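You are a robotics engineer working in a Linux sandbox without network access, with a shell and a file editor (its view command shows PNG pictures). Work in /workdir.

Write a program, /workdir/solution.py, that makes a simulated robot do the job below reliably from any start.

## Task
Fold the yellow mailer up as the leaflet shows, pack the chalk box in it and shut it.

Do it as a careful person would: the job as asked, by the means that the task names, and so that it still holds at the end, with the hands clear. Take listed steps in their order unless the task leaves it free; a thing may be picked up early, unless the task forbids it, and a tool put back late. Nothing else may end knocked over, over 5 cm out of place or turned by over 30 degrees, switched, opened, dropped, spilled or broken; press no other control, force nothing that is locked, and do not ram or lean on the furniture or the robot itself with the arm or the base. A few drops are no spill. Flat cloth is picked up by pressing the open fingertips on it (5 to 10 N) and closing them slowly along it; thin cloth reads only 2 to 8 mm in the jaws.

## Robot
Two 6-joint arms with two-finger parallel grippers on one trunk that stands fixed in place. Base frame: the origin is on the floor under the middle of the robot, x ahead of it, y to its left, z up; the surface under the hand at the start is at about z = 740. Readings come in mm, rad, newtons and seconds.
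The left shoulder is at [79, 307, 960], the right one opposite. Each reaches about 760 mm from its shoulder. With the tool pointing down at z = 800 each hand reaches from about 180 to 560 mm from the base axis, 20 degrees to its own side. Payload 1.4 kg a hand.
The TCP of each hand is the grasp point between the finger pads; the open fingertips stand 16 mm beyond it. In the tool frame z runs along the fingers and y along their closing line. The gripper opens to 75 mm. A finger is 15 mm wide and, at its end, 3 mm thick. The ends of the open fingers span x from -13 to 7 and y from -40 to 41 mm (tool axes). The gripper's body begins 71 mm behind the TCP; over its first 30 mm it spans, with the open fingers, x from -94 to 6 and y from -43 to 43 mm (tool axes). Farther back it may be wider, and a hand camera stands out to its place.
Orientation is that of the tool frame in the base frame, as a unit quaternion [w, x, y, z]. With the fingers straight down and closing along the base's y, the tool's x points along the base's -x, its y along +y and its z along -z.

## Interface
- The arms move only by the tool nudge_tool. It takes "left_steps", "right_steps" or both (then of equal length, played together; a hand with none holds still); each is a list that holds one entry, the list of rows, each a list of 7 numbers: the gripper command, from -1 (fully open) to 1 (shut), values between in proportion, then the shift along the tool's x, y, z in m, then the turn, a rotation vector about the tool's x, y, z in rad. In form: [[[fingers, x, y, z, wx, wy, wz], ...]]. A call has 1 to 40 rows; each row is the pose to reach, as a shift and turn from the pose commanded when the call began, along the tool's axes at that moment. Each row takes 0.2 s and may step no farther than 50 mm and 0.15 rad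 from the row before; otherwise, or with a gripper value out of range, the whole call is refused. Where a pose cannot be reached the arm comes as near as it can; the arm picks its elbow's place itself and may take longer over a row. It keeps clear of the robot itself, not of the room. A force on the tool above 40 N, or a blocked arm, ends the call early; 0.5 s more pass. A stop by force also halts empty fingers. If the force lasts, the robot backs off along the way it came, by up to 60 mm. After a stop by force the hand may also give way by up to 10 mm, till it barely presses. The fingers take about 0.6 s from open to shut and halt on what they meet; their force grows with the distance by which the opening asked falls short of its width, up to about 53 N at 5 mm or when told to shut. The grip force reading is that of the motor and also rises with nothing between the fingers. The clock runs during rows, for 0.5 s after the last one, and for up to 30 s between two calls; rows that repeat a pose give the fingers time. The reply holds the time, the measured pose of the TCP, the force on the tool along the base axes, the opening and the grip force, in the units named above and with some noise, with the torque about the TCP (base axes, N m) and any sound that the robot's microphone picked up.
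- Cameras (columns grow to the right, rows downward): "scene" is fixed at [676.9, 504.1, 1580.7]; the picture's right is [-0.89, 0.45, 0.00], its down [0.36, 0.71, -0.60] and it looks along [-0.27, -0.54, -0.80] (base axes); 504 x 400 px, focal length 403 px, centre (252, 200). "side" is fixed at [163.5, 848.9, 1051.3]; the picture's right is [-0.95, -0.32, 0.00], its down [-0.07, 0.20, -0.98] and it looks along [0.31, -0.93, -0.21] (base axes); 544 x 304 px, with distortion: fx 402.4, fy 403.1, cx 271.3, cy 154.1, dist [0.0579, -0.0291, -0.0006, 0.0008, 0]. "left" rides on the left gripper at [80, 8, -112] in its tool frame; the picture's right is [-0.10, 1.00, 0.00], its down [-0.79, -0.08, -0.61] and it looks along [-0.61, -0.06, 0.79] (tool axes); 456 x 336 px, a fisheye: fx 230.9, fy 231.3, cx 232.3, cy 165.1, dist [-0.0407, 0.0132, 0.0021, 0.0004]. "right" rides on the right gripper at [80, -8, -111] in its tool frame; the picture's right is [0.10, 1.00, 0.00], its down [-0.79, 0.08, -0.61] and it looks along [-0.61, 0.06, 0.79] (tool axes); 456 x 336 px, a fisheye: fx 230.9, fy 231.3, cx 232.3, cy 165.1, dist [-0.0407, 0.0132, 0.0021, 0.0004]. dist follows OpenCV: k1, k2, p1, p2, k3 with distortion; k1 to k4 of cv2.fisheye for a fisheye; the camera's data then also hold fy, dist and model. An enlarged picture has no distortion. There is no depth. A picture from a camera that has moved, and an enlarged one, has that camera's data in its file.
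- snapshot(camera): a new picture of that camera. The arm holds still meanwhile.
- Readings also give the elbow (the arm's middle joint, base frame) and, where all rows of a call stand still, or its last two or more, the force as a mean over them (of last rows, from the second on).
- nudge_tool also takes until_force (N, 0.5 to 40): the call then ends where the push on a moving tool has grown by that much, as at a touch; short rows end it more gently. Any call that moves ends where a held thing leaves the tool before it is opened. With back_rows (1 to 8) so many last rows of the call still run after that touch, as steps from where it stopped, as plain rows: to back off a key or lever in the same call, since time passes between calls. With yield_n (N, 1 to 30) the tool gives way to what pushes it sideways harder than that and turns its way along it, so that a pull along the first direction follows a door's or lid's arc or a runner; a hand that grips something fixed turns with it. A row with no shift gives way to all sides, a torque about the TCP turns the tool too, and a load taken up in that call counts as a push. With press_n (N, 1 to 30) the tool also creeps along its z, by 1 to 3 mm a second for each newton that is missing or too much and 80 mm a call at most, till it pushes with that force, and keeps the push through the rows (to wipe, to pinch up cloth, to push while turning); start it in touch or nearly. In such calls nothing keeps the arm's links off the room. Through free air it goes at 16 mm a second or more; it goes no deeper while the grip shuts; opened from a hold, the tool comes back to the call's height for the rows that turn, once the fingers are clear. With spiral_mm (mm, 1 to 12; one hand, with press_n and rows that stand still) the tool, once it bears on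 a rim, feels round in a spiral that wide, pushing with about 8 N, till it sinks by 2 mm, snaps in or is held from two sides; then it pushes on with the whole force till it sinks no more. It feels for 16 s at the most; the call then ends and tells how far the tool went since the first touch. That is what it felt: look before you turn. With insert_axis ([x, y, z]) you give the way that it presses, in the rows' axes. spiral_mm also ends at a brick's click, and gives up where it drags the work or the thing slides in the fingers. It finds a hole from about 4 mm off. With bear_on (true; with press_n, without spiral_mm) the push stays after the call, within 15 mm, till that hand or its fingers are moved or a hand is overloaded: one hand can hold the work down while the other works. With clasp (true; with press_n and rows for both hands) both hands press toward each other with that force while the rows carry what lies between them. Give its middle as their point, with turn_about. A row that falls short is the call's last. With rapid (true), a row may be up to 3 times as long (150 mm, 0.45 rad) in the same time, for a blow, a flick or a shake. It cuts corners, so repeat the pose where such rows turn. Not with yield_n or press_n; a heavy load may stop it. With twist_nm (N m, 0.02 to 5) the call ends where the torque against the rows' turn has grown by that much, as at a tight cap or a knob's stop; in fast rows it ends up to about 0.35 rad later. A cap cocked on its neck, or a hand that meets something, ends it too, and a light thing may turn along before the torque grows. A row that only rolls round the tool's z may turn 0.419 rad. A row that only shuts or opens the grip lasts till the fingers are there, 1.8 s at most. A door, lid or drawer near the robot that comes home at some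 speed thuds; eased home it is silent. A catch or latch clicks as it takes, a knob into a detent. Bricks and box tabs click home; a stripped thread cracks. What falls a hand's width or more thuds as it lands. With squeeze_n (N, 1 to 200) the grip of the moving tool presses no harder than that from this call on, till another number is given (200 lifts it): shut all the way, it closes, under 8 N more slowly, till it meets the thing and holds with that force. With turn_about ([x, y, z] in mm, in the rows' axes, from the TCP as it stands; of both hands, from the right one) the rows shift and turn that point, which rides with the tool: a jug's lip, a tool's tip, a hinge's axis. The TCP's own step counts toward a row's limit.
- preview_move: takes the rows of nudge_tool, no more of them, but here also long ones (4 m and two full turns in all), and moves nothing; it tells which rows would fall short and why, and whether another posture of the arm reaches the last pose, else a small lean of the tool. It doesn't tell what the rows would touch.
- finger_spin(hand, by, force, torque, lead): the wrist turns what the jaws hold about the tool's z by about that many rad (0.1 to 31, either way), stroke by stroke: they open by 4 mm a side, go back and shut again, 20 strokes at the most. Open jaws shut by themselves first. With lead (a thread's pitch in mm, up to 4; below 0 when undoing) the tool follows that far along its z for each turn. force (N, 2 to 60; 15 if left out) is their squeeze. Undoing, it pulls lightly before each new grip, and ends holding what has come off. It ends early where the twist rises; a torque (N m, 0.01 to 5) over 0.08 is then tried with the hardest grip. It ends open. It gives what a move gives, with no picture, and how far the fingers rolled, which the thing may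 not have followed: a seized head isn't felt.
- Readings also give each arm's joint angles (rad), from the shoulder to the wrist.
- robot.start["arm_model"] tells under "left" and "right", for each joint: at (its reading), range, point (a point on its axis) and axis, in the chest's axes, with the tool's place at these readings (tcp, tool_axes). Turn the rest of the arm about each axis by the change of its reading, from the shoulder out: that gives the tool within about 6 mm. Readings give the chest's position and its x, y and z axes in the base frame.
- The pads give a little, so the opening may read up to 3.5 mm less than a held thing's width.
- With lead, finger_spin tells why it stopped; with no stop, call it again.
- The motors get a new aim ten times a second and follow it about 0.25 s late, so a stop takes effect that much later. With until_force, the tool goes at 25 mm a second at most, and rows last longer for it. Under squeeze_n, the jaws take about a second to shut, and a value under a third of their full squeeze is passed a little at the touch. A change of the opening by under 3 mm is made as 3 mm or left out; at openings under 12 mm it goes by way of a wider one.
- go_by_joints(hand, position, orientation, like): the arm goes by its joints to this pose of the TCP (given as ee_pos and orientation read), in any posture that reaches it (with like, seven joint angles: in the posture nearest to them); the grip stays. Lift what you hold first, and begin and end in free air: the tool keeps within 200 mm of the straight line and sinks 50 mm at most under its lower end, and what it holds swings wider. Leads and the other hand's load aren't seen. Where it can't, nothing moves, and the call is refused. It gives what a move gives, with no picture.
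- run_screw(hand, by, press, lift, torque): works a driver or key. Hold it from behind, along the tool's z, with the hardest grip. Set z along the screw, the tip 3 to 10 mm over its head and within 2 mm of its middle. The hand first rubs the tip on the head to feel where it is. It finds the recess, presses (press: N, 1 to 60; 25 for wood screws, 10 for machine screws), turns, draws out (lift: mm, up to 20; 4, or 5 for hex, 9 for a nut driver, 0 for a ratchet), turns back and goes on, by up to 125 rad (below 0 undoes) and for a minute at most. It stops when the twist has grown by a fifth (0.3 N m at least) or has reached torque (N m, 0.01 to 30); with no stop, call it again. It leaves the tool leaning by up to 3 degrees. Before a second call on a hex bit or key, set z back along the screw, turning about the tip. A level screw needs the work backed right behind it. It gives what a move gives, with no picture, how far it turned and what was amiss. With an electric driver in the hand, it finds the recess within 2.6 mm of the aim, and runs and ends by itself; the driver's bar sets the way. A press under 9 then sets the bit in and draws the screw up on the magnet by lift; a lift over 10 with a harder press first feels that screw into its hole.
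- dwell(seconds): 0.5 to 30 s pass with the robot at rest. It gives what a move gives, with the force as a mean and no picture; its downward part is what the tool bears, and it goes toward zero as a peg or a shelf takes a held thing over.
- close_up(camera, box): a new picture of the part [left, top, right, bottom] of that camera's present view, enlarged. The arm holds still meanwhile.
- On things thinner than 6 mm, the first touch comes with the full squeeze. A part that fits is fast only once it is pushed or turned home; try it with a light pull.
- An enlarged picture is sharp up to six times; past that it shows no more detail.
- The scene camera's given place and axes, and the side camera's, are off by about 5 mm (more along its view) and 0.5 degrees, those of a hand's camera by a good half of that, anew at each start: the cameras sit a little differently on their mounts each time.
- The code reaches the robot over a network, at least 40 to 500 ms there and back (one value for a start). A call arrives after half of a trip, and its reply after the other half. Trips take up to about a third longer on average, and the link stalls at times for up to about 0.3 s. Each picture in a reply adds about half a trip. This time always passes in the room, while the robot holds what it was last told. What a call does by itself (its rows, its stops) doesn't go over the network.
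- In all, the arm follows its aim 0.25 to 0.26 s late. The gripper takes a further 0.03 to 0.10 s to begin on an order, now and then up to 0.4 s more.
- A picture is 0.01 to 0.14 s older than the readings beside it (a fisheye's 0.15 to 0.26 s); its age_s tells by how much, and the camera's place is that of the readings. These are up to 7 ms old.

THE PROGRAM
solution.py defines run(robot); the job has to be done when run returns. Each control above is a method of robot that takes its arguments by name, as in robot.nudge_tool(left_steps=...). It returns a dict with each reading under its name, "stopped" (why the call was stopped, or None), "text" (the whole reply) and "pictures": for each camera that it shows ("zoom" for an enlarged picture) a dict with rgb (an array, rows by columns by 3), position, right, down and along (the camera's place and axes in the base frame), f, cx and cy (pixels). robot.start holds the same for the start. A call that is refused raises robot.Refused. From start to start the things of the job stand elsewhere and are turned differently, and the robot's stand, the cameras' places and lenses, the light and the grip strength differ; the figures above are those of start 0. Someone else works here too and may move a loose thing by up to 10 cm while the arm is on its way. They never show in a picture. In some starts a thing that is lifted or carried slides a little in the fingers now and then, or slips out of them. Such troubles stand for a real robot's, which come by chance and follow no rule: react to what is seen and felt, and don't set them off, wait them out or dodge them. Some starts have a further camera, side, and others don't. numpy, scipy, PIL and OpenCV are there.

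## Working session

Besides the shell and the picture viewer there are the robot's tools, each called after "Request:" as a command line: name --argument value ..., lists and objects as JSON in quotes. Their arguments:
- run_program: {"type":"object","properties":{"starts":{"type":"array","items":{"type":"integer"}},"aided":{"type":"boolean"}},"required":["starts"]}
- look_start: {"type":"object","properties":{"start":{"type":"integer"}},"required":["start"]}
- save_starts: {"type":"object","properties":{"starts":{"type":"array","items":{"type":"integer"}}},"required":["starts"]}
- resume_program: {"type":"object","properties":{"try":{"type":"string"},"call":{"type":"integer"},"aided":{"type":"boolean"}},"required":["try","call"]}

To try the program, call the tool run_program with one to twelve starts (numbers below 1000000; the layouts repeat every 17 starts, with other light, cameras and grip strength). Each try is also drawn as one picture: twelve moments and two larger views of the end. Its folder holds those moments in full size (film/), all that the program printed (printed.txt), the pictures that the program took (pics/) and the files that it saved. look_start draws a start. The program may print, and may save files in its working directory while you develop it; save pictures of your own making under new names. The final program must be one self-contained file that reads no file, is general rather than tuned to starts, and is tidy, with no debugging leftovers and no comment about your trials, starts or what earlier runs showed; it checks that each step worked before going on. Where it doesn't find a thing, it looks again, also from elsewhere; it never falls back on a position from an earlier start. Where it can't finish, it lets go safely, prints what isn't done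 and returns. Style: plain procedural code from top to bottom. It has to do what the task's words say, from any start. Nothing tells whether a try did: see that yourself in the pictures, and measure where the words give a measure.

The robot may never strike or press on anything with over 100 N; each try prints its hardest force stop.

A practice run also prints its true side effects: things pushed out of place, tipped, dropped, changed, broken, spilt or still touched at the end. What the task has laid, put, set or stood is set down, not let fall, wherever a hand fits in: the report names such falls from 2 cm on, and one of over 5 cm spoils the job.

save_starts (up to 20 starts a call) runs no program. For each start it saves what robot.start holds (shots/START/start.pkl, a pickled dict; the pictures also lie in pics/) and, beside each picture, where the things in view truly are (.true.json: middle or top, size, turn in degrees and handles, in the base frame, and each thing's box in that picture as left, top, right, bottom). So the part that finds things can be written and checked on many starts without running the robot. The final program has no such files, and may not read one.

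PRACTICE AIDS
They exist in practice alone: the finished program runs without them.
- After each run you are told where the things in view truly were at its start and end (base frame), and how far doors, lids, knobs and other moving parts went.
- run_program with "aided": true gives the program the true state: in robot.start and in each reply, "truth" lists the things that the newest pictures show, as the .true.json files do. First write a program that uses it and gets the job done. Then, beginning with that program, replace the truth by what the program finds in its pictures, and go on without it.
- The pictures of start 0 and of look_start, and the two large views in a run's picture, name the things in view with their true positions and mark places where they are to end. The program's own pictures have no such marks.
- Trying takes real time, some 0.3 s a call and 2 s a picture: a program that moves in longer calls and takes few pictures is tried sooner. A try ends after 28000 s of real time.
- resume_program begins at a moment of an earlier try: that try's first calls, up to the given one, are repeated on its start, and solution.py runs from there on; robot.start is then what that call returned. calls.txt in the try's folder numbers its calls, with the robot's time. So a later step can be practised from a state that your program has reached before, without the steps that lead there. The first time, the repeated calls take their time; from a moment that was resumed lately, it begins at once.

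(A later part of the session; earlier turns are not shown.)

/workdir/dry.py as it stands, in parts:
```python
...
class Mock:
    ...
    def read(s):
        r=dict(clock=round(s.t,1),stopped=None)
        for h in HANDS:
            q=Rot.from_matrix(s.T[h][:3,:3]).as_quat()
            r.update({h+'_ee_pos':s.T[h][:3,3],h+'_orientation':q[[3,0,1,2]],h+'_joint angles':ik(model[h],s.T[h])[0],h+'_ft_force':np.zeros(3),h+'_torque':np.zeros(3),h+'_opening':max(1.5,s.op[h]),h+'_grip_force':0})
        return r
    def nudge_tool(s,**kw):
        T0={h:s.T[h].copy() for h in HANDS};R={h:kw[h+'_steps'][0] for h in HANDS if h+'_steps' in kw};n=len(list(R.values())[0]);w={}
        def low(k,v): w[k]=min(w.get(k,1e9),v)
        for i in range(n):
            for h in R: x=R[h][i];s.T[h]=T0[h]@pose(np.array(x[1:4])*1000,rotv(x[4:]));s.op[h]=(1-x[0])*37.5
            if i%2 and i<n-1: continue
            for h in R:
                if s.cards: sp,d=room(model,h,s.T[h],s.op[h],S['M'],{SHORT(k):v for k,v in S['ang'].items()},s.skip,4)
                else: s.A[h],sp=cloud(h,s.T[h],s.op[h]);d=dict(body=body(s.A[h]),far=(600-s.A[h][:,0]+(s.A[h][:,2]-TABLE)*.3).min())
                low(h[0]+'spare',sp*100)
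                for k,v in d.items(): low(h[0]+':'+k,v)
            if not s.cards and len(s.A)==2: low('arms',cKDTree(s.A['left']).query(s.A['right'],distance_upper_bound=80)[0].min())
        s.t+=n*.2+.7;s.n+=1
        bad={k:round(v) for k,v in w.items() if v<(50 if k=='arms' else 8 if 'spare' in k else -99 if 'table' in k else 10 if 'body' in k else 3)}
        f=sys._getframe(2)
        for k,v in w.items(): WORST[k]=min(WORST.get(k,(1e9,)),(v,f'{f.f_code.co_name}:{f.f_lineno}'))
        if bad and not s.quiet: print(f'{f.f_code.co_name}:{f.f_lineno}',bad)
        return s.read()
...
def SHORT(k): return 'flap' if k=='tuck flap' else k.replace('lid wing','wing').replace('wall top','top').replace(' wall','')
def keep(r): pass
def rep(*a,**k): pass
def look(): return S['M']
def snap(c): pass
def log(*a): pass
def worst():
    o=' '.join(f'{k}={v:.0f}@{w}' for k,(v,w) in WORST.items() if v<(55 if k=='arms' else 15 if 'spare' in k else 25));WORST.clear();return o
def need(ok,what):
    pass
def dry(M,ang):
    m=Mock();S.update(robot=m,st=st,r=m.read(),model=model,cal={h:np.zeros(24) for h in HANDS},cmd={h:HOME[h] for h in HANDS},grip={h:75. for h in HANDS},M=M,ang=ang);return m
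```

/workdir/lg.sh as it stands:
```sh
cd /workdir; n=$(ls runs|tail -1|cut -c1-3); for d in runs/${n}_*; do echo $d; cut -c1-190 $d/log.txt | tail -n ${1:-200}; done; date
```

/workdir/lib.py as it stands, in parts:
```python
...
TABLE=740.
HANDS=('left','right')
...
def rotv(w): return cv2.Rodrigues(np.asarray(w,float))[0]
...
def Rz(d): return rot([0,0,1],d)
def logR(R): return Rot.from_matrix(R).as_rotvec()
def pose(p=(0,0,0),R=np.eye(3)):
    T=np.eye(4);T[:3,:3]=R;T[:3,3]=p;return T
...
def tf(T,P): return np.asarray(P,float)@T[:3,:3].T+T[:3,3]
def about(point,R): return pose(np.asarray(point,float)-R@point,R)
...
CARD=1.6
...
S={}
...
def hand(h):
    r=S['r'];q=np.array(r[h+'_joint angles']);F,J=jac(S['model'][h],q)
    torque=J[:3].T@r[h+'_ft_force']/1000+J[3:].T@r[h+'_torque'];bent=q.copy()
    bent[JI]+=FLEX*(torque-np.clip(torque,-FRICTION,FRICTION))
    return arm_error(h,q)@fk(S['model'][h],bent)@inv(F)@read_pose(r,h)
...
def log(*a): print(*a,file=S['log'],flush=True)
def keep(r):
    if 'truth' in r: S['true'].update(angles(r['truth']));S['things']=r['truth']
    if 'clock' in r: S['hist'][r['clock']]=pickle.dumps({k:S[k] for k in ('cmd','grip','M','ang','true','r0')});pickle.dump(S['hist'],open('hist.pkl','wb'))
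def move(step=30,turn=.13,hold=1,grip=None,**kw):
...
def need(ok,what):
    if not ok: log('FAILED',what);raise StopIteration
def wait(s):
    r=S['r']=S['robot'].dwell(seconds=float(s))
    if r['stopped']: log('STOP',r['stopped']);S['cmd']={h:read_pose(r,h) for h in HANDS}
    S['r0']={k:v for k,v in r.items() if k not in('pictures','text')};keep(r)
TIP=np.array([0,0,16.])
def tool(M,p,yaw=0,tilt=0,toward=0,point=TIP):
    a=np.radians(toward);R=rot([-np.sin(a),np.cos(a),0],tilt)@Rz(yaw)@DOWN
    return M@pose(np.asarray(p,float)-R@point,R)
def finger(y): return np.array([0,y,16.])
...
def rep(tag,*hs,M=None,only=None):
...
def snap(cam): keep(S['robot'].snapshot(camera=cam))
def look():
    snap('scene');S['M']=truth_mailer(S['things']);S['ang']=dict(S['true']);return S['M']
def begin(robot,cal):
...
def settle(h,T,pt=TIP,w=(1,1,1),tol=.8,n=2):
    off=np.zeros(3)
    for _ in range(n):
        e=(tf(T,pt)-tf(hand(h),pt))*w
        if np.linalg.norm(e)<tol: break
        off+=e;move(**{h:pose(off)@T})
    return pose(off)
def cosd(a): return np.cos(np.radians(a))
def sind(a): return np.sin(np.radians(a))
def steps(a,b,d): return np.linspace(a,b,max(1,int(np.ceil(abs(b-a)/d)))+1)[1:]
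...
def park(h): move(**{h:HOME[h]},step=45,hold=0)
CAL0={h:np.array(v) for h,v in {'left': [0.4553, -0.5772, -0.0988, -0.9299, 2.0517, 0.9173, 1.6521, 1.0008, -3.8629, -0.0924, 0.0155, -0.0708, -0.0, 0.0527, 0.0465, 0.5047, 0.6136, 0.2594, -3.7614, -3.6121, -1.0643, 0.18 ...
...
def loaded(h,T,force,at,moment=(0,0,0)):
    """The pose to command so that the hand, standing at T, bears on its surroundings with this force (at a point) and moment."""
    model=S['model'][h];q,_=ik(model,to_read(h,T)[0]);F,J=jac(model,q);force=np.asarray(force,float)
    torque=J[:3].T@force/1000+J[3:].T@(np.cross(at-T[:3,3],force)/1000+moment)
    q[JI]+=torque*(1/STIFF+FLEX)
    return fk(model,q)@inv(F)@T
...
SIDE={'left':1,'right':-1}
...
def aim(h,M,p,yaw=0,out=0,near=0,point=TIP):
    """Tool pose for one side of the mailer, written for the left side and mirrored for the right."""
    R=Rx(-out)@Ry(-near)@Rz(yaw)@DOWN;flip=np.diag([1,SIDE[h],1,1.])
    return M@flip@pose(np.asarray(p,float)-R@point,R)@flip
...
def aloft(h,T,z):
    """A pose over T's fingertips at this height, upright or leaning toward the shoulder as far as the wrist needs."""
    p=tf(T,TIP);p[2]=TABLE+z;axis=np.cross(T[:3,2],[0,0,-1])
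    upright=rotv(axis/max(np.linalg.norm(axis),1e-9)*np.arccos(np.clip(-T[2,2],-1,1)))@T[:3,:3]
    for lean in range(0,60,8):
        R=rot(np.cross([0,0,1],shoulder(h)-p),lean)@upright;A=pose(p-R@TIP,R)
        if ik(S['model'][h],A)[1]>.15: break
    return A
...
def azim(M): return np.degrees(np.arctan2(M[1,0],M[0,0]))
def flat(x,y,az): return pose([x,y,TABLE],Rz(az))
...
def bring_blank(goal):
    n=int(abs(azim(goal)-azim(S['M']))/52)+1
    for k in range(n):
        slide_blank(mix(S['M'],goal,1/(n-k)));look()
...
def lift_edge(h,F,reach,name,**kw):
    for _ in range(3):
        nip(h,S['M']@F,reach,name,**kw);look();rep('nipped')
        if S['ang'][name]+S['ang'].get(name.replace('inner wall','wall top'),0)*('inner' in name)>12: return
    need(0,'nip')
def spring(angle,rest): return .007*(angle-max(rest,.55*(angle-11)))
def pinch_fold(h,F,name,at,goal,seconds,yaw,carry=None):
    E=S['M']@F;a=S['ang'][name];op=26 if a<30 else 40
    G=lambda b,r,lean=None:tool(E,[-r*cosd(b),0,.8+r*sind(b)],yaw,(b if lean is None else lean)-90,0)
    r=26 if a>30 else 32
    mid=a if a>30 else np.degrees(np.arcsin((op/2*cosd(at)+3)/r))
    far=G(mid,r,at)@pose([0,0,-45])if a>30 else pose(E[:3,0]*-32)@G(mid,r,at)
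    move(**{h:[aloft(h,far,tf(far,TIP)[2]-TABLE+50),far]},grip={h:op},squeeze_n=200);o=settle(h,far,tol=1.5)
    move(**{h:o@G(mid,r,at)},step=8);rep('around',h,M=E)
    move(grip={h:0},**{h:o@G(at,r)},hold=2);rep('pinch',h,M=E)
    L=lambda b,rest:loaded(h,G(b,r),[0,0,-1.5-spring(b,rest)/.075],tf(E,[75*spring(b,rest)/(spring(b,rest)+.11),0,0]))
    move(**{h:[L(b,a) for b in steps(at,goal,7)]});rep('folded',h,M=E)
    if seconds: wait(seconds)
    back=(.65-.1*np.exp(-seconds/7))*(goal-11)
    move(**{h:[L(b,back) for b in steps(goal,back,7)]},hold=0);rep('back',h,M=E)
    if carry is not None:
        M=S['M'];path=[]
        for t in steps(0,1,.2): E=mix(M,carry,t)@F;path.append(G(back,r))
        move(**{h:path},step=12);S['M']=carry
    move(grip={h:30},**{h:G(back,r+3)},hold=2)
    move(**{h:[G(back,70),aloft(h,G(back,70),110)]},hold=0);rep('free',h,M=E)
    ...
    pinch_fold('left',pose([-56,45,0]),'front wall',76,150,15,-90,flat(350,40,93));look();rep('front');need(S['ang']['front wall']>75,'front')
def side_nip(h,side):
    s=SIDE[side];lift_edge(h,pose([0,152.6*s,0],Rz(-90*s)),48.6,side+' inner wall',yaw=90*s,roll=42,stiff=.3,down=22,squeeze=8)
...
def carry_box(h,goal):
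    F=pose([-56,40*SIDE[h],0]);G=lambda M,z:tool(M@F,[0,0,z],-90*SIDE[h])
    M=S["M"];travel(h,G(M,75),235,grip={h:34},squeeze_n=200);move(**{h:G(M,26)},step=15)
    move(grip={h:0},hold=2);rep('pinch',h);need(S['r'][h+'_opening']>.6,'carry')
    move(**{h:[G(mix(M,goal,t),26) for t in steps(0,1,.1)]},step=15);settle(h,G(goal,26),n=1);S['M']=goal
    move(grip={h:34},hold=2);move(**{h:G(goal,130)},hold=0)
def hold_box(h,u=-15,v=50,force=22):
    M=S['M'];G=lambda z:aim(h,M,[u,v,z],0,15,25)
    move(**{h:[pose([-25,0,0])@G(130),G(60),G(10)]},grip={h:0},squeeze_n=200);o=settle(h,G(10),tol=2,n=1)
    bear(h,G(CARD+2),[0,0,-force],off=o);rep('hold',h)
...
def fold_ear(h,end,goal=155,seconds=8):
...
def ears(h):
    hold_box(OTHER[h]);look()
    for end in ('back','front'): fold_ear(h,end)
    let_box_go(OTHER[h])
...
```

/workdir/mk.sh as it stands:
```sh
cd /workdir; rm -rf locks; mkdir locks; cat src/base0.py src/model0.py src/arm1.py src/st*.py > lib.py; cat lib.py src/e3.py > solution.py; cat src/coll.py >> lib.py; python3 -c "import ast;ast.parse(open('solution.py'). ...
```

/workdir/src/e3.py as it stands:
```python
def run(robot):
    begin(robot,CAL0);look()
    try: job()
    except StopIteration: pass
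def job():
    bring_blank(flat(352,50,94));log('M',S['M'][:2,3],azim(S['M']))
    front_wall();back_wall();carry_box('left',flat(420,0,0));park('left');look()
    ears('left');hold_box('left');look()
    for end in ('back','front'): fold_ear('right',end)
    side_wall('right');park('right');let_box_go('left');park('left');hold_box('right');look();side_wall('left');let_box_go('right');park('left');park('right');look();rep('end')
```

Request:
resume_program --try "runs/034_start0" --call 45 --aided true

```text
start 0: the program ran to its end; ended at 505 s after 193 calls; force stops 1, the hardest at 40 N; side effects: none; picture: runs/035_start0/film.png
truly, at the start (base frame, mm): yellow mailer middle [360.0, -37.0, 741.0], turned -73.0 degrees; chalk box middle [449.0, -312.0, 752.0], turned -96.0 degrees; yellow mailer inside top [363.0, -36.0, 742.0], turned -73.0 degrees; yellow mailer right front ear middle [318.0, -173.0, 741.0], turned to -0.0 degrees (shut 90.0, open 0.0); bed knob middle [284.0, 565.0, 753.0], turned 90.0 degrees; yellow mailer right inner wall middle [413.0, -207.0, 741.0], turned to 0.0 degrees (shut 90.0, open 0.0); yellow mailer right wall top middle [404.0, -180.0, 741.0], turned to 0.0 degrees (shut 90.0, open 0.0); yellow mailer right outer wall middle [396.0, -153.0, 741.0], turned to 0.0 degrees (shut 90.0, open 0.0); bed knob middle [324.0, 615.0, 753.0], turned 90.0 degrees; yellow mailer front wall middle [282.0, -61.0, 741.0], turned to 0.0 degrees (shut 90.0, open 0.0); tennis ball middle [537.0, 387.0, 773.0], turned 82.0 degrees; yellow mailer right back ear middle [471.0, -125.0, 741.0], turned to 0.0 degrees (shut 90.0, open 0.0); crown board middle [474.0, 575.0, 744.0], turned -89.0 degrees; shelf divider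 middle [314.0, 690.0, 767.0], turned -85.0 degrees; yellow mailer back wall middle [438.0, -12.0, 741.0], turned to -0.0 degrees (shut 90.0, open 0.0); yellow mailer left inner wall middle [307.0, 133.0, 741.0], turned to 0.0 degrees (shut 90.0, open 0.0)
truly, at the end (base frame, mm): yellow mailer middle [420.0, -1.0, 741.0], turned -87.0 degrees; chalk box middle [451.0, -291.0, 752.0], turned -96.0 degrees; yellow mailer inside top [424.0, -1.0, 742.0], turned -87.0 degrees; yellow mailer right inner wall middle [426.0, -113.0, 806.0], turned to 94.5 degrees (shut 90.0, open 0.0); yellow mailer left inner wall middle [415.0, 98.0, 814.0], turned to 63.5 degrees (shut 90.0, open 0.0); yellow mailer right wall top middle [426.0, -128.0, 786.0], turned to -19.5 degrees (shut 90.0, open 0.0); yellow mailer left wall top middle [415.0, 113.0, 792.0], turned to -5.3 degrees (shut 90.0, open 0.0); tennis ball middle [537.0, 387.0, 773.0], turned 82.0 degrees; bed knob middle [284.0, 565.0, 753.0], turned 90.0 degrees; yellow mailer left front ear middle [376.0, 88.0, 772.0], turned to 96.1 degrees (shut 90.0, open 0.0); yellow mailer right front ear middle [384.0, -91.0, 771.0], turned to 102.8 degrees (shut 90.0, open 0.0); yellow mailer left outer wall middle [415.0, 104.0, 766.0], turned to 70.3 degrees (shut 90.0, open 0.0); yellow mailer right outer wall middle [426.0, -111.0, 763.0], turned to 56.0 degrees (shut 90.0, open 0.0); yellow mailer left back ear middle [470.0, 96.0, 776.0], turned to 88.0 degrees (shut 90.0, open 0.0); bed knob middle [324.0, 615.0, 753.0], turned 90.0 degrees; yellow mailer left lid wing middle [545.0, 112.0, 821.0], turned to 0.3 degrees (shut 90.0, open 0.0)
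truly, parts that move: yellow mailer right front ear turns from 90 (shut) to 0 (open) degrees: -0 at the start, -22.4 to 172 on the way, 102.8 at the end; yellow mailer right inner wall turns from 90 (shut) to 0 (open) degrees: 0 at the start, -0.5 to 164 on the way, 94.5 at the end; yellow mailer right wall top turns from 90 (shut) to 0 (open) degrees: 0 at the start, -45.7 to 11.9 on the way, -19.5 at the end; yellow mailer right outer wall turns from 90 (shut) to 0 (open) degrees: 0 at the start, -0.2 to 123.9 on the way, 56 at the end; yellow mailer front wall turns from 90 (shut) to 0 (open) degrees: 0 at the start, 0 to 150.1 on the way, 72.6 at the end; yellow mailer right back ear turns from 90 (shut) to 0 (open) degrees: 0 at the start, 0 to 171.3 on the way, 101.7 at the end; yellow mailer back wall turns from 90 (shut) to 0 (open) degrees: -0 at the start, -0.1 to 125.6 on the way, 47.2 at the end; yellow mailer left inner wall turns from 90 (shut) to 0 (open) degrees: 0 at the start, -0.6 to 80.9 on the way, 63.5 at the end
```

```bash
cd /workdir; sh lg.sh | grep -v -E "^[0-9.]+ (down|touch|seat|press|shut|around|free|back|roll|held) \|"
```

```text
runs/035_start0
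resumed /workdir/runs/034_start0/hist.pkl
98.0 slid | L[151.6   8.3   3.3] p10 F[ 2 -4  8] my0.0 op0.0 g38 | R[-94.7  -3.7  -0.9] p-8 F[-4  9  6] my0.0 op0.0 g38 |  | M[ 7.4 -0. ] 12 t0
M [349.1  51. ] 86.65120616944156
132.5 nipped | fw=21
142.9 pinch | R[-24.2   0.6  21.5] p-55 F[ 0  0 -2] my-0.1 op1.6 g54 | fw=33 | M[ 4.5 -0.9] -0 t1
146.6 folded | R[12.7  3.2 34.6] p17 F[-2  1  8] my-0.0 op1.6 g53 | fw=106 | M[ 2.5 -1.1] -0 t0
163.2 first | 
172.8 pinch | L[-5.7 -0.7 28.1] p-14 F[1 0 1] my-0.0 op1.6 g53 | fw=76
176.3 folded | L[22.   0.1 16.2] p60 F[ 2  0 11] my-0.3 op1.6 g53 | fw=148 lfe=-9 rfe=-9 | M[2.1 0.9] 1 t0
199.2 front | 
226.7 nipped | flap=21
236.9 hold | L[218.3   0.2   6.2] p55 F[1 0 1] my-0.0 op0.0 g36 | R[-60.9   6.2   0.6] p-22 F[ 0 -1 27] my-0.1 op0.0 g36 | 
240.6 lifted | L[120.4   0.1 118.1] p64 F[-2  2  0] my0.0 op0.0 g36 | bw=33 l=14 flap=26
242.5 half in | L[76.3 -0.5 71.9] p65 F[1 1 0] my0.1 op0.0 g36 | R[-61.4   6.2   0.3] p-22 F[ 0 -1 27] my0.0 op0.0 g36 | bw=21 l=41 flap=22
244.6 slid in | L[43.7 -4.6 21.5] p65 F[6 2 4] my0.0 op0.0 g36 | R[-62.6   6.6   0.6] p-22 F[ 1  0 27] my-0.1 op0.0 g36 | bw=25 l=26
246.9 slid in | L[32.7  1.  13.5] p64 F[ 1 -3 -5] my0.1 op0.0 g36 | R[-62.6   6.4   0.6] p-22 F[ 0 -1 27] my-0.1 op0.0 g36 | bw=28
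249.3 up | L[-1.6  1.3 52.3] p54 F[ 2  0 -1] my0.1 op0.0 g35 | R[-62.6   6.6   0.7] p-22 F[ 0  0 28] my-0.1 op0.0 g35 | bw=90 l=24
251.9 over | L[-26.2  -0.2  35.1] p39 F[3 0 3] my0.1 op0.0 g36 | R[-62.3   5.9   0.7] p-22 F[ 1 -1 27] my-0.0 op0.0 g36 | bw=126 l=-24 flap=18
257.0 left alone | L[-23.7  -0.4  31.3] p38 F[2 1 4] my0.1 op0.0 g36 | bw=74 l=-1 | M[-36.8   0.5] -2 t0
259.0 folded | L[-15.3   7.5   0.7] p10 F[1 2 5] my-0.0 op0.0 g36 | bw=69 l=1
279.5 back wall | bw=62
286.7 pinch | L[-56.4  39.4  28.3] p0 F[ 0 -1  2] my-0.0 op1.6 g53 | 
309.1 hold | R[-21.7 -52.1  -2.1] p-25 F[ 0 -2 24] my-0.1 op0.0 g36 | bw=60
319.9 ear | L[39.4 60.2 13. ] p-39 F[0 1 1] my0.0 op0.0 g36 | R[-20.7 -51.7  -0.8] p-25 F[ 0  0 24] my0.0 op0.0 g36 | bw=62 lbe=32
333.5 left back ear | 
343.4 ear | L[-37.   62.2   8.7] p5 F[-1  0  1] my-0.0 op0.0 g36 | R[-20.3 -51.2  -0.4] p-25 F[ 0  0 24] my-0.0 op0.0 g36 | fw=85 lfe=156
356.7 left front ear | lfe=93
369.5 hold | L[-18.2  52.2   3.4] p-25 F[-1  0 25] my-0.2 op0.0 g36 | 
380.1 ear | R[ 39.2 -59.   11.5] p-39 F[-1 -1  1] my-0.0 op0.0 g36 | L[-18.5  52.7   3.1] p-25 F[-1  1 23] my-0.2 op0.0 g36 | rbe=32
393.6 right back ear | 
402.6 ear | R[-39.2 -61.3   6.8] p6 F[-4 -1  2] my-0.1 op0.0 g36 | L[-18.4  52.4   3.3] p-25 F[-1  1 25] my-0.1 op0.0 g36 | rfe=157
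416.0 right front ear | rfe=94
425.5 lifted | R[ -21.3 -154.    51.8] p-0 F[ 2 -2 -1] my0.0 op0.0 g37 | bw=56 rbe=35 riw=45 row=23 rwt=10
427.2 slid in | R[ -18.2 -129.1   34.8] p-2 F[ 0 -2  1] my0.1 op0.0 g36 | bw=47 rbe=56 riw=26 row=47 rwt=0
429.6 outer up | L[-18.   52.2   3.5] p-25 F[ 0  0 24] my-0.2 op0.0 g36 | R[-20.7 -96.2  42.4] p-29 F[ 0 -2 -1] my-0.0 op0.0 g36 | bw=43 rbe=90 riw=25 row=88
430.9 outer up | L[-18.1  52.5   3.3] p-25 F[-1  1 25] my-0.2 op0.0 g35 | R[-23.  -97.5  42.4] p-28 F[ 0 -1 -1] my-0.0 op0.0 g36 | 
433.3 opened | R[-21.9 -91.4  64.2] p-29 F[ 0 -1 -1] my-0.1 op44.3 g0 | bw=44 rbe=87 riw=29 row=85 rwt=2
435.5 rolled | R[-21.3 -76.6  62.7] p-31 F[-1 -1  0] my0.0 op44.3 g0 | bw=50 rbe=100 rfe=117 riw=46 row=93 rwt=10
437.9 rolled | R[-18.9 -58.7  54.9] p-26 F[-3 -2  3] my0.0 op44.3 g0 | bw=60 fw=73 rbe=131 rfe=145 riw=55 row=112
448.6 pinched | L[-17.8  52.    3.5] p-25 F[-1  0 24] my-0.2 op0.0 g35 | R[-13.3 -66.2  39.8] p-27 F[-2  3  8] my0.1 op8.4 g25 | bw=53 fw=58 rbe=171 rfe=172 riw=164 row=124 rwt=-45
451.7 right side | fw=72 l=-0 rbe=102 rfe=103 riw=98 row=72 rwt=-18
468.8 hold | R[-22.2 -52.1  -1. ] p-25 F[ 0  1 24] my-0.1 op0.0 g36 | riw=119 row=54 rwt=-17 | M[  0.8 -10.6] 3 t0
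477.5 lifted | L[-20.  155.   52.7] p-1 F[ 3  3 -2] my-0.0 op0.0 g36 | liw=46 low=22 lwt=10
479.2 slid in | L[-17.5 130.   37.7] p-1 F[-1  2  2] my0.0 op0.0 g35 | bw=47 lbe=56 liw=27 low=47 lwt=1
481.6 outer up | L[-19.3  97.6  46.7] p-30 F[0 2 0] my0.0 op0.0 g36 | R[-24.7 -40.3  -0.6] p-26 F[ 0  0 25] my-0.1 op0.0 g37 | bw=42 lbe=90 liw=25 low=88
482.9 outer up | L[-19.8  97.7  45.8] p-30 F[0 1 2] my-0.0 op0.0 g36 | R[-25.2 -40.3  -0.9] p-26 F[ 0  1 24] my-0.1 op0.0 g36 | 
485.3 opened | L[-22.   91.   62.2] p-29 F[ 0  0 -1] my0.0 op44.0 g0 | bw=45 liw=30 lwt=3
487.5 rolled | L[-21.9  75.   61.7] p-31 F[0 1 0] my-0.0 op44.0 g0 | bw=50 lbe=107 lfe=123 liw=42 low=100 lwt=7
490.0 rolled | L[-20.9  60.4  51.4] p-25 F[-6  4  4] my0.0 op44.0 g0 | bw=63 fw=71 lbe=141 lfe=152 liw=54 low=117 lwt=11
STOP stopped in row 8 (right hand): the force on the tool passed its limit at 40 N (the readings are from after the stop); the commanded pose is now the measured one
495.7 pinched | L[-8.6 50.4 51.3] p-29 F[ 0 -2  2] my0.0 op0.0 g40 | R[-25.3 -41.7   3. ] p-27 F[0 0 2] my0.1 op0.0 g0 | bw=48 lbe=143 lfe=148 liw=79 low=119 lwt=-5 riw=102 rwt=-18
498.8 left side | bw=47 fw=72 lbe=88 lfe=96 liw=64 low=70 riw=99 row=50
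505.0 end | riw=94 row=56 rwt=-20
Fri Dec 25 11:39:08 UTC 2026
```

```bash
cd /workdir
cat >> src/arm1.py <<'E'
def trace(h,path,forces=None,grips=None,fix=None,limit=22,tag=None,E=None):
    """Follow the poses one by one, making up after each for how far the soft arm fell short."""
    fix=np.zeros(6) if fix is None else fix.copy()
    for k,T in enumerate(path):
        tip=tf(T,TIP);L=T if forces is None else loaded(h,T,forces[k],tip)
        move(**{h:pose(fix[:3])@about(tf(L,TIP),rotv(fix[3:]))@L},grip=None if grips is None else {h:[grips[k]]},step=9,turn=.12,hold=0)
        H=hand(h);e=np.r_[tip-tf(H,TIP),logR(T[:3,:3]@H[:3,:3].T)];fix+=.7*e
        fix[:3]*=min(1,limit/np.linalg.norm(fix[:3]));fix[3:]*=min(1,limit/200/np.linalg.norm(fix[3:]))
        if tag: snap('scene');R=(S['M'] if E is None else E)[:3,:3];rep(f'{tag} e{e[:3]@R} fix{(fix[:3]@R).round()}',h,M=E)
    return fix
E
cat > src/st2.py <<'E'
def bear(h,T,force,at=None,off=np.eye(4)):
    at=tf(T,TIP) if at is None else at;force=np.asarray(force,float)
    move(**{h:[off@loaded(h,T,force*2/np.linalg.norm(force),at)]},step=6,hold=1)
    move(**{h:[off@loaded(h,T,force*k,at) for k in (.15,.3,1)]},step=12)
def polar(r,a): return np.array([r*cosd(a),0,r*sind(a)])
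def outside(h,E,p,lean): return tool(E,p,-90*SIDE[h],lean,0)
def wall_frame(h,v): return S['M']@pose([56*SIDE[h],v,0],Rz(90-90*SIDE[h]))
def press_down(h,E,x,lean,force,z=CARD+.7):
    at=lambda z:outside(h,E,[x,0,z],lean)
    move(**{h:[aloft(h,at(100),120),at(70),at(9)]},grip={h:0},squeeze_n=200);o=settle(h,at(9),tol=1.5,n=1)
    bear(h,at(z),[0,0,-force],off=o);rep('hold',h)
def lift_off(h):
    T=hand(h);back=pose([0,0,5])@T@pose([0,0,-75]);move(**{h:[pose([0,0,5])@T,back,aloft(h,back,130)]},hold=0)
def swing_wall(h,E,a0,a1,rest,fix=None,tag=None):
    A=steps(a0,a1,13);normal=lambda a:polar(1,a+90)
    path=[outside(h,E,polar(41,a)-3*normal(a),np.interp(a,[25,45,120,150],[57,62,38,22])) for a in A]
    return trace(h,path,[E[:3,:3]@normal(a)*max(0,spring(a,rest))/.045 for a in A],fix=fix,tag=tag,E=E)
def front_wall(goal=148):
    press_down('left',wall_frame('left',40),-48,30,25);look()
    E=wall_frame('right',-35);a=S['ang']['front wall'];G=lambda x,z:outside('right',E,[x,0,z],55)
    move(right=[aloft('right',G(80,0),120),G(75,50),G(62,6)],grip=dict(right=0),squeeze_n=200)
    fix=trace('right',[G(62,6),G(50,6),G(39,7)],tag='under',E=E)
    fix=swing_wall('right',E,a-4,goal,a,fix,'front');wait(12);rep('held',*HANDS)
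    swing_wall('right',E,goal,70,88);lift_off('right');lift_off('left');look();rep('front wall')
def back_wall(goal=148):
    press_down('right',wall_frame('right',-25),-50,22,25);look()
    E=wall_frame('left',20);edge=161.6+45.9*cosd(S['ang']['tuck flap']);G=lambda p,lean:outside('left',E,p,lean)
    move(left=[aloft('left',G([edge+20,0,0],55),120),G([edge+20,0,50],55),G([edge+12,0,5],55)],grip=dict(left=0),squeeze_n=200)
    move(left=G([edge-8,0,4],55),step=10,hold=0)
    move(left=[G(polar(r,a),l) for r,a,l in ((edge-14,5,57),(188,15,60),(178,30,63),(170,46,65))],step=20);rep('lifted','left',M=E)
    move(left=[G([75,0,70],65),G([37,0,20],65)],step=15)
    fix=trace('left',[G([37,0,20],64)]*2,tag='in',E=E)
    fix=swing_wall('left',E,30,112,0,fix,'back');fix=swing_wall('left',E,112,48,58)
    T=hand('right');move(right=[pose([0,0,5])@T,pose(S['M'][:3,:3]@[-14,0,70])@T],hold=0)
    press_down('right',wall_frame('right',0),7,52,15,1.5);look();E=wall_frame('left',10)
    fix=swing_wall('left',E,48,goal,58,fix,'back');wait(12);rep('held',*HANDS)
    swing_wall('left',E,goal,70,88);lift_off('left');lift_off('right');look();rep('back wall')
def nip_ends():
    park('right');lift_edge('left',pose([-56,40,0]),51.2,'front wall')
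    lift_edge('left',pose([217.6,0,0],Rz(180)),45.9,'tuck flap',yaw=90,roll=30)
E
python3 - <<'E'
s=open('/workdir/src/st1.py').read()
a=s.index("def pinch_fold");b=s.index("def side_nip")
open('/workdir/src/old_pinch.py','w').write(s[a:b])
open('/workdir/src/st1.py','w').write(s[:a]+s[b:])
s=open('/workdir/dry.py').read()
s=s.replace("s.T[h][:3,3],h+'_orientation'","s.T[h][:3,3],h+'_orientation'").replace("def keep(r): pass","def keep(r): pass\ndef trace(h,path,forces=None,grips=None,fix=None,**k):\n    for k,T in enumerate(path): move(**{h:T if forces is None else loaded(h,T,forces[k],tf(T,TIP))},grip=None if grips is None else {h:[grips[k]]},step=40,hold=0)\n    S['robot'].T[h]=T;S['cmd'][h]=T;S['r']=S['robot'].read()\ndef bear(h,T,force,at=None,off=None,_b=bear):\n    _b(h,T,force,at);S['true_'+h]=T\ndef hand(h,_h=hand):\n    T=_h(h);return S.pop('true_'+h) if tf(T,TIP)[2]<TABLE-10 and 'true_'+h in S else T")
s=s.replace("f=sys._getframe(2)","f=sys._getframe(2)\n        while f.f_code.co_name in('trace','bear','settle'): f=f.f_back")
open('/workdir/dry.py','w').write(s)
E
sh mk.sh; cat > d2.py <<'E'
exec(open('dry.py').read())
for xc,yc in ((355,40),(385,40)):
  for az in (80,90,100):
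    print(xc,yc,az)
    m=dry(flat(xc,yc,az),{'tuck flap':21,'front wall':21});m.quiet=True
    for f in (nip_ends,front_wall,back_wall): f();print('  ',f.__name__,worst())
E
time python3 d2.py; grep -n "def press_down\|def swing_wall\|def back_wall\|def front_wall\|def nip" lib.py
```

```text
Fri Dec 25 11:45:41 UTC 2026
355 40 80
325:def nip(h,E,reach,name,roll=33,yaw=-90,down=26,squeeze=9,stiff=1):
360:def press_down(h,E,x,lean,force,z=CARD+.7):
366:def swing_wall(h,E,a0,a1,rest,fix=None,tag=None):
370:def front_wall(goal=148):
377:def back_wall(goal=148):
390:def nip_ends():Traceback (most recent call last):
  File "/workdir/d2.py", line 6, in <module>
    for f in (nip_ends,front_wall,back_wall): f();print('  ',f.__name__,worst())
                                                                        ~~~~~^^
  File "<string>", line 55, in worst
  File "<string>", line 55, in <genexpr>
ValueError: not enough values to unpack (expected 2, got 1)

real	0m4.929s
user	0m3.797s
sys	0m0.566s
```

```bash
cd /workdir; sed -i "s/WORST.get(k,(1e9,))/WORST.get(k,(1e9,''))/" dry.py; time python3 d2.py
```

```text
355 40 80
   nip_ends 
   front_wall arms=54@swing_wall:369
   back_wall arms=1@press_down:362 lspare=12@back_wall:382
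355 40 90
   nip_ends l:body=13@nip:338
   front_wall 
   back_wall arms=2@press_down:362
355 40 100
   nip_ends l:body=2@nip:338
   front_wall l:body=6@press_down:363
   back_wall arms=1@press_down:362
385 40 80
   nip_ends 
   front_wall arms=52@swing_wall:369
   back_wall arms=1@press_down:362 lspare=4@back_wall:382
385 40 90
   nip_ends 
   front_wall 
   back_wall arms=1@press_down:362
385 40 100
   nip_ends 
   front_wall 
   back_wall arms=1@press_down:362
real	0m33.136s
user	0m31.976s
sys	0m0.298s
```

```bash
cd /workdir; python3 - <<'E'
s=open('/workdir/src/st2.py').read()
s=s.replace("lift_off('right');lift_off('left');look();rep('front wall')","lift_off('right');lift_off('left');park('left');look();rep('front wall')")
open('/workdir/src/st2.py','w').write(s)
E
cat > src/st4.py <<'E'
def side_wall(h):
    M=S['M'];a0=S['ang'][h+' inner wall'];t0=S['ang'].get(h+' wall top',0);edge=152.6+48.6*cosd(a0+t0);inward=M[:3,:3]@[0,-SIDE[h],0]
    G=lambda v,z,out,near=0,op=0:aim(h,M,[-20,v,z],0,out,near,finger(op/2))
    P=lambda r,a:(95.6+r*cosd(a),r*sind(a))
    start=G(edge+12,5,55)
    move(**{h:[aloft(h,start,120),G(edge+25,50,55),start]},grip={h:0},squeeze_n=200);o=settle(h,start,tol=1.5,n=1)
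    move(**{h:o@G(edge-10,4,55)},step=10,hold=0)
    move(**{h:[G(*P(r,a),l) for r,a,l in ((86,10,57),(84,27,60),(80,46,64),(44,46,66))]},step=15)
    A=steps(46,85,13)
    fix=trace(h,[G(*P(42,a),np.interp(a,[46,85],[66,72]),np.interp(a,[46,85],[0,10])) for a in A],[inward*np.interp(a,[46,85],[.5,2]) for a in A],tag='outer')
    ops=[21,42];fix=trace(h,[G(99,42,72,10,op) for op in ops],[inward*2]*2,ops,fix,tag='open')
    L=steps(72,0,12);fix=trace(h,[G(97.5,42,l,np.interp(l,[40,72],[25,10]),42) for l in L],[inward*2]*len(L),None,fix,tag='roll')
    fix=trace(h,[G(97,z,0,25,42) for z in (34,26,20)],[inward*2]*3,None,fix,tag='down')
    ops=[34,26,18,12,7];fix=trace(h,[G(96.5,20,0,25,op) for op in ops],[inward*k for k in (1.6,1.2,.8,.4,0)],ops,fix,tag='close')
    move(grip={h:0},hold=3);look();rep('pinched',*HANDS)
    move(grip={h:30},hold=2);move(**{h:pose([-30,0,100])@hand(h)},hold=0);look();rep(h+' side')
E
cat > src/e3.py <<'E'
def run(robot):
    begin(robot,CAL0);look()
    try: job()
    except StopIteration: pass
def job():
    bring_blank(flat(372,45,97));log('M',S['M'][:2,3],azim(S['M']))
    nip_ends();front_wall();back_wall();need(S['ang']['back wall']>78,'back');park('right');carry_box('left',flat(420,0,0));park('left');look()
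    ears('left');hold_box('left');look()
    for end in ('back','front'): fold_ear('right',end)
    side_wall('right')
E
sh mk.sh; sed -i 's/for xc,yc in .*/for xc,yc in ((370,45),):/' d2.py; python3 d2.py
```

```text
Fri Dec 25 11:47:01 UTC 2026
370 45 80
   nip_ends 
   front_wall arms=52@swing_wall:369
   back_wall lspare=3@back_wall:380
370 45 90
   nip_ends 
   front_wall 
   back_wall 
370 45 100
   nip_ends l:body=15@nip:338
   front_wall l:body=21@press_down:363
   back_wall 
```

Request:
resume_program --try "runs/034_start0" --call 45 --aided true

```text
start 0: the program ran to its end; ended at 492 s after 245 calls; force stops 1, the hardest at 40 N; side effects: present is still touched; picture: runs/036_start0/film.png
truly, at the start (base frame, mm): yellow mailer middle [360.0, -37.0, 741.0], turned -73.0 degrees; chalk box middle [449.0, -312.0, 752.0], turned -96.0 degrees; yellow mailer inside top [363.0, -36.0, 742.0], turned -73.0 degrees; yellow mailer right front ear middle [318.0, -173.0, 741.0], turned to -0.0 degrees (shut 90.0, open 0.0); bed knob middle [284.0, 565.0, 753.0], turned 90.0 degrees; yellow mailer right inner wall middle [413.0, -207.0, 741.0], turned to 0.0 degrees (shut 90.0, open 0.0); yellow mailer right wall top middle [404.0, -180.0, 741.0], turned to 0.0 degrees (shut 90.0, open 0.0); yellow mailer right outer wall middle [396.0, -153.0, 741.0], turned to 0.0 degrees (shut 90.0, open 0.0); bed knob middle [324.0, 615.0, 753.0], turned 90.0 degrees; yellow mailer front wall middle [282.0, -61.0, 741.0], turned to 0.0 degrees (shut 90.0, open 0.0); tennis ball middle [537.0, 387.0, 773.0], turned 82.0 degrees; yellow mailer right back ear middle [471.0, -125.0, 741.0], turned to 0.0 degrees (shut 90.0, open 0.0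); crown board middle [474.0, 575.0, 744.0], turned -89.0 degrees; shelf divider middle [314.0, 690.0, 767.0], turned -85.0 degrees; yellow mailer back wall middle [438.0, -12.0, 741.0], turned to -0.0 degrees (shut 90.0, open 0.0); yellow mailer left inner wall middle [307.0, 133.0, 741.0], turned to 0.0 degrees (shut 90.0, open 0.0)
truly, at the end (base frame, mm): yellow mailer middle [415.0, 1.0, 741.0], turned -89.0 degrees; chalk box middle [450.0, -303.0, 752.0], turned -96.0 degrees; yellow mailer inside top [419.0, 1.0, 742.0], turned -89.0 degrees; yellow mailer front wall middle [358.0, 0.0, 767.0], turned to 89.5 degrees (shut 90.0, open 0.0); yellow mailer left outer wall middle [413.0, 123.0, 741.0], turned to 0.1 degrees (shut 90.0, open 0.0); yellow mailer left front ear middle [339.0, 110.0, 765.0], turned to -47.3 degrees (shut 90.0, open 0.0); yellow mailer left back ear middle [452.0, 95.0, 771.0], turned to 90.3 degrees (shut 90.0, open 0.0); yellow mailer right inner wall middle [416.0, -115.0, 807.0], turned to 68.1 degrees (shut 90.0, open 0.0); yellow mailer left wall top middle [413.0, 151.0, 741.0], turned to 0.1 degrees (shut 90.0, open 0.0); yellow mailer back wall middle [477.0, 2.0, 766.0], turned to 75.0 degrees (shut 90.0, open 0.0); yellow mailer right wall top middle [416.0, -128.0, 784.0], turned to 4.1 degrees (shut 90.0, open 0.0); yellow mailer right front ear middle [384.0, -92.0, 766.0], turned to 91.9 degrees (shut 90.0, open 0.0); yellow mailer left inner wall middle [413.0, 177.0, 752.0], turned to 25.1 degrees (shut 90.0, open 0.0); yellow mailer right lid wing middle [485.0, -105.0, 848.0], turned to 0.2 degrees (shut 90.0, open 0.0); yellow mailer right outer wall middle [416.0, -111.0, 762.0], turned to 51.9 degrees (shut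 90.0, open 0.0); yellow mailer left lid wing middle [483.0, 109.0, 848.0], turned to 0.3 degrees (shut 90.0, open 0.0)
truly, parts that move: yellow mailer right front ear turns from 90 (shut) to 0 (open) degrees: -0 at the start, -81.9 to 154.5 on the way, 91.9 at the end; yellow mailer right inner wall turns from 90 (shut) to 0 (open) degrees: 0 at the start, 0 to 115.5 on the way, 68.1 at the end; yellow mailer right wall top turns from 90 (shut) to 0 (open) degrees: 0 at the start, -0.2 to 16 on the way, 4.1 at the end; yellow mailer right outer wall turns from 90 (shut) to 0 (open) degrees: 0 at the start, 0 to 91 on the way, 51.9 at the end; yellow mailer front wall turns from 90 (shut) to 0 (open) degrees: 0 at the start, 0 to 168.6 on the way, 89.5 at the end; yellow mailer right back ear turns from 90 (shut) to 0 (open) degrees: 0 at the start, -5.6 to 133.6 on the way, 90.4 at the end; yellow mailer back wall turns from 90 (shut) to 0 (open) degrees: -0 at the start, -0.1 to 142 on the way, 75 at the end; yellow mailer left inner wall turns from 90 (shut) to 0 (open) degrees: 0 at the start, 0 to 25.4 on the way, 25.1 at the end
```

```bash
cd /workdir; sh lg.sh | grep -v -E "^[0-9.]+ (down|touch|seat|press|shut|around|free|roll|held) \|" | sed -E 's/ my-?[0-9.]+//g; s/ op0.0 g[0-9]+//g; s/\.[0-9]([] ])/\1/g; s/  +/ /g'
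```

```text
runs/036_start0
resumed /workdir/runs/034_start0/hist.pkl
97 slid | L[150 5 3] p10 F[ 2 -5 7] | R[-94 0 -0] p-9 F[-1 6 6] | | M[ 2 -10] 12 t0
M [358 44. ] 86.41065099375268
131 nipped | fw=20
162 nipped | flap=21
171 hold | L[ 7 44 3] p31 F[ 1 1 29] | 
177 under e[-0. 1 -1] fix[-0. 1. -1.] | R[62. -1 7] p55 F[0 0 1] | 
178 under e[ 0 0 -0] fix[ 0. 1. -1.] | R[49 -0 6] p55 F[ 0 -1 2] | 
179 under e[-0 0 0] fix[-0. 1. -1.] | R[39 -0 6] p55 F[1 0 0] | 
181 front e[ 0 -0 2] fix[0. 1. 1.] | R[36 0 14] p58 F[-1 1 -3] | fw=30
182 front e[ 1 -0 0] fix[2. 0. 1.] | R[31 0 23] p61 F[ 0 2 -3] | fw=40
183 front e[ 2 -0. -4] fix[ 4. 0. -2.] | R[24 0. 34] p61 F[ 1 1 -4] | fw=56
184 front e[ 3 0 -4] fix[ 6. 1. -5.] | R[16 -0 39] p57 F[ 2 2 -3] | fw=68
186 front e[ 4 1 -3] fix[10. 2. -7.] | R[ 8. -1 42] p53 F[ 3 -1 -3] | fw=80
187 front e[ 4 1 -2] fix[13. 2. -9.] | R[ 0 -1 43] p49 F[ 3 0 -3] | fw=90
188 front e[ 2 -0 0] fix[14. 2. -9.] | R[-6 0 40] p45 F[ 4 0 -2] | fw=99
189 front e[2 0 1] fix[16. 3. -7.] | R[-14 -0 37] p40 F[ 5 -3 2] | fw=111
191 front e[ 2 -1 2] fix[18. 2. -6.] | R[-23. 1 33] p36 F[1 0 2] | fw=123
192 front e[1 0 5] fix[19. 2. -2.] | R[-28 -0 24] p29 F[ 3 -4 3] | fw=137
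193 front e[-2 0. 1] fix[17. 2. -1.] | R[-30 -0. 22] p23 F[ 3 -3 7] | fw=142 lfe=-7 rfe=-7
221 front wall | fw=85 lfe=-1 rfe=-1
230 hold | R[ -7 -20 0] p-22 F[ 1 -1 25] | 
237 lifted | L[121 1 118] p64 F[0 2 0] | bw=33 l=14 flap=26
STOP stopped in row 11 (right hand): the force on the tool passed its limit at 40 N (the readings are from after the stop); the commanded pose is now the measured one
241 in e[-3. 2 -0] fix[-2. 2. -0.] | L[40. -2 20] p63 F[ 4 0 -2] | bw=23 l=30 flap=22 | M[-10 3] 1 t0
242 in e[-1 1 0] fix[-3. 3. -0.] | L[38 -1 19] p64 F[0 2 0] | | M[-10. 3] 1 t0
244 back e[ 6 -1. -8] fix[ 1. 2. -6.] | L[26 1. 33] p64 F[ 2 1 -1] | bw=41 l=29 | M[-12 4] 2 t0
245 back e[ 4 -0 -6] fix[ 5. 1. -11.] | L[21 0 37] p62 F[ 3 -1 -2] | bw=48 | M[-12 4] 2 t0
246 back e[ 3 -0 -5] fix[ 7. 1. -15.] | L[16 0 41] p57 F[ 4 -2 -3] | bw=55 | M[-12 4] 2 t0
247 back e[ 5 -0 -8] fix[ 11. 0. -19.] | L[ 6 0 47] p54 F[4 0 2] | bw=66 | M[-13 4] 2 t0
248 back e[ 10 -0 -10] fix[ 12. 0. -18.] | L[-6 0 51] p51 F[3 1 4] | bw=81 | M[-13 4] 2 t0
250 back e[ 13 0 -10] fix[ 14. 0. -17.] | L[-17 -0 51] p46 F[2 1 4] | bw=94 l=26 | M[-13 4] 2 t0
251 back e[5 1 2] fix[ 17. 1. -14.] | L[-18 -1 36] p39 F[2 0 2] | bw=97 l=22 flap=20 | M[-13 4] 2 t0
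267 hold | R[-50 -2 19. ] p-63 F[ 7 2 26] | bw=42 fw=158 lfe=-30 l=25 rfe=-30 | M[-39 -4] 1 t0
269 back e[-2 -0 2] fix[ 1. -0. -3.] | L[25. 0 31] p57 F[ 1 0 -1] | bw=50 fw=168 lfe=-78 rfe=-78 | M[-3 -0] 0 t0
270 back e[ 3 -0 -1] fix[ 3. -1. -4.] | L[11 0 40] p54 F[ 1 0 -3] | bw=70 lfe=-82 rfe=-82 | M[-3 -0] 0 t0
271 back e[ 4 0 -4. ] fix[ 6. -0. -7.] | L[ 1 -0 44] p50 F[ 1 -4 -3] | bw=84 | M[-3 -0] 0 t0
273 back e[ 5 -1 -2] fix[10. -1. -9.] | L[-8 1 43] p46 F[2 0 0] | bw=97 | M[-3 -0] 0 t0
274 back e[ 3 -1 1] fix[12. -2. -8.] | L[-15. 1 38. ] p41 F[3 4 3] | bw=107 | M[-3 -0] 0 t0
275 back e[1 1 2] fix[14. -1. -7.] | L[-21 -1 33] p36 F[3 1 2] | bw=119 | M[-3 -0] 0 t0
277 back e[1 2. 1] fix[15. 0. -6.] | L[-28 -2. 29] p30 F[3 1 4] | bw=130 l=17 | M[-4. -0] 0 t0
278 back e[-0 -0 0] fix[14. 0. -5.] | L[-32 0 24] p23 F[5 5 8] | bw=141 lbe=-3 l=0 rbe=-3 | M[-4 -0] 0 t0
305 back wall | bw=84 fw=101 lbe=-1 lfe=-47 l=15 rbe=-1 rfe=-47
314 pinch | L[-57 39 34] p1 F[0 0 0] op1 g53 | bw=83 fw=91
337 hold | R[-17 -51. 2] p-26 F[ 2 2 23] | bw=81
347 ear | L[38 59 15] p-39 F[-1 1 0] | R[-18 -51 2] p-26 F[ 1 1 23] | lbe=152
361 left back ear | lbe=90
372 ear | L[-39 60 13] p6 F[-4 1 2] | R[-19 -51 1] p-26 F[ 0 2 23] | 
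385 left front ear | 
397 hold | L[-17 52 3] p-26 F[-1 0 25] | 
408 ear | R[ 33 -69. 4] p-37 F[-3 -1 0] | L[-18. 53 2] p-25 F[-1 1 25] | bw=68 rbe=133
422 right back ear | rbe=79
433 ear | R[-38 -71 4] p5 F[ 0 -1 2] | L[-18 52 3] p-26 F[-1 0 24] | fw=90 rfe=154
446 right front ear | rfe=92
457 outer e[-1. 7 -2] fix[-1. 5. -2.] | R[ -19. -124 38] p-8 F[ 4 -4 -1] | riw=27 row=55 rwt=1
459 outer e[1 2 6] fix[0. 7. 3.] | R[ -21 -111 33] p-16 F[ 1 -1 -1] | row=68
460 outer e[ 0 -0 -0] fix[0. 7. 2.] | R[-20 -98 42. ] p-31 F[-1 -1 -1] | rbe=88 row=86
461 open e[2 0 2] fix[2. 7. 4.] | R[-22 -96. 49] p-29 F[-1 1 -5] op21 g0 | rbe=91 row=90 rwt=3
462 open e[ 1 -2 1] fix[2. 5. 5.] | R[-21 -90 60] p-29 F[ 1 -1 -2] op41 g0 | rbe=89 riw=29 row=88
464 roll e[ 0 -1 -3] fix[3. 4. 3.] | R[-20 -85 63] p-29 F[ 1 -1 -4] op41 g0 | rbe=90 riw=34 row=90
465 roll e[ 0 -1 -2] fix[3. 3. 1.] | R[-20 -82. 59] p-30 F[ 1 -1 -1] op41 g0 | riw=47 rwt=9
466 roll e[-0 -1 -1] fix[2. 2. 1.] | R[-19 -79 55] p-30 F[ 2 -2 0] op41 g1 | rbe=92 riw=59 rwt=14
467 roll e[ 1 -0 0] fix[3. 2. 1.] | R[-21 -77 50] p-27 F[-5 -3 1] op41 g0 | rfe=93 riw=74
469 roll e[ 0 -0 -0] fix[4. 1. 1.] | R[-20 -76. 46] p-26 F[-5 -5 2] op41 g0 | riw=87 rwt=12
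470 roll e[-4. -3 -5] fix[ 1. -1. -3.] | R[-16. -73 47] p-26 F[ 1 -1 5] op41 g0 | rfe=95 riw=96 rwt=9
471 down e[ -4 -3 -11] fix[ -2. -4. -11.] | R[-15 -72 45] p-26 F[-3 -2 11] op41 g0 | rfe=101 riw=99
473 down e[ -3 -2. -16] fix[ -4. -5. -21.] | R[-16 -74. 42] p-26 F[-7 -6 18] op41 g0 | rfe=110 riw=101
474 down e[ -5 -2 -21] fix[ -5. -4. -21.] | R[-14 -73 41] p-26 F[-9 -7 26] op42 g1 | rfe=112 riw=102
476 close e[ -5 -4 -20] fix[ -5. -4. -21.] | R[-14 -75 40] p-25 F[-10 -7 24] op40 g31 | bw=69 rfe=110 riw=106 rwt=6
477 close e[ -7 -6 -21] fix[ -6. -5. -21.] | R[-12 -76 41] p-25 F[-9 -6 24] op35 g48 | rbe=90 rfe=99 riw=109
479 close e[ -8. -9 -21] fix[ -6. -7. -20.] | R[-12. -77 41] p-25 F[-9 -4 24] op32 g53 | bw=70 rfe=94 riw=110
480 close e[ -8 -11 -22] fix[ -7. -8. -19.] | R[-11 -78 42] p-25 F[-7 -2 23] op30 g53 | rfe=92
481 close e[ -8. -13 -21] fix[ -7. -9. -19.] | R[-12. -79 41] p-25 F[-8 -3 22] op29 g53 | riw=111 rwt=8
487 pinched | L[-17 52 3] p-26 F[-1 1 25] | R[-12 -83 41] p-25 F[-7 -3 23] op22 g54 | bw=74 riw=116 rwt=12
491 right side | bw=75 riw=68 row=52 rwt=4
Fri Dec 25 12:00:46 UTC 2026
```

```bash
cd /workdir; ls runs/036_start0/pics | grep png | tail -14; ls runs/036_start0/film
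```

```text
293_scene.png
295_scene.png
297_scene.png
299_scene.png
301_scene.png
303_scene.png
305_scene.png
307_scene.png
309_scene.png
311_scene.png
313_scene.png
315_scene.png
317_scene.png
320_scene.png
00_89s.png
01_179s.png
02_194s.png
03_269s.png
04_294s.png
05_385s.png
06_458s.png
07_467s.png
08_471s.png
09_476s.png
10_480s.png
11_492s.png
```

```bash
cd /workdir; python3 - <<'E'
from PIL import Image
fs=['06_458s','07_467s','08_471s','09_476s','10_480s','11_492s']
ims=[Image.open(f'runs/036_start0/film/{f}.png') for f in fs];print(ims[0].size)
W=Image.new('RGB',(1500,1000))
for i,im in enumerate(ims): W.paste(im.crop((230,90,400,260)).resize((500,500),Image.LANCZOS),(i%3*500,i//3*500))
W.save('m.png')
E
```

```text
(640, 400)
```

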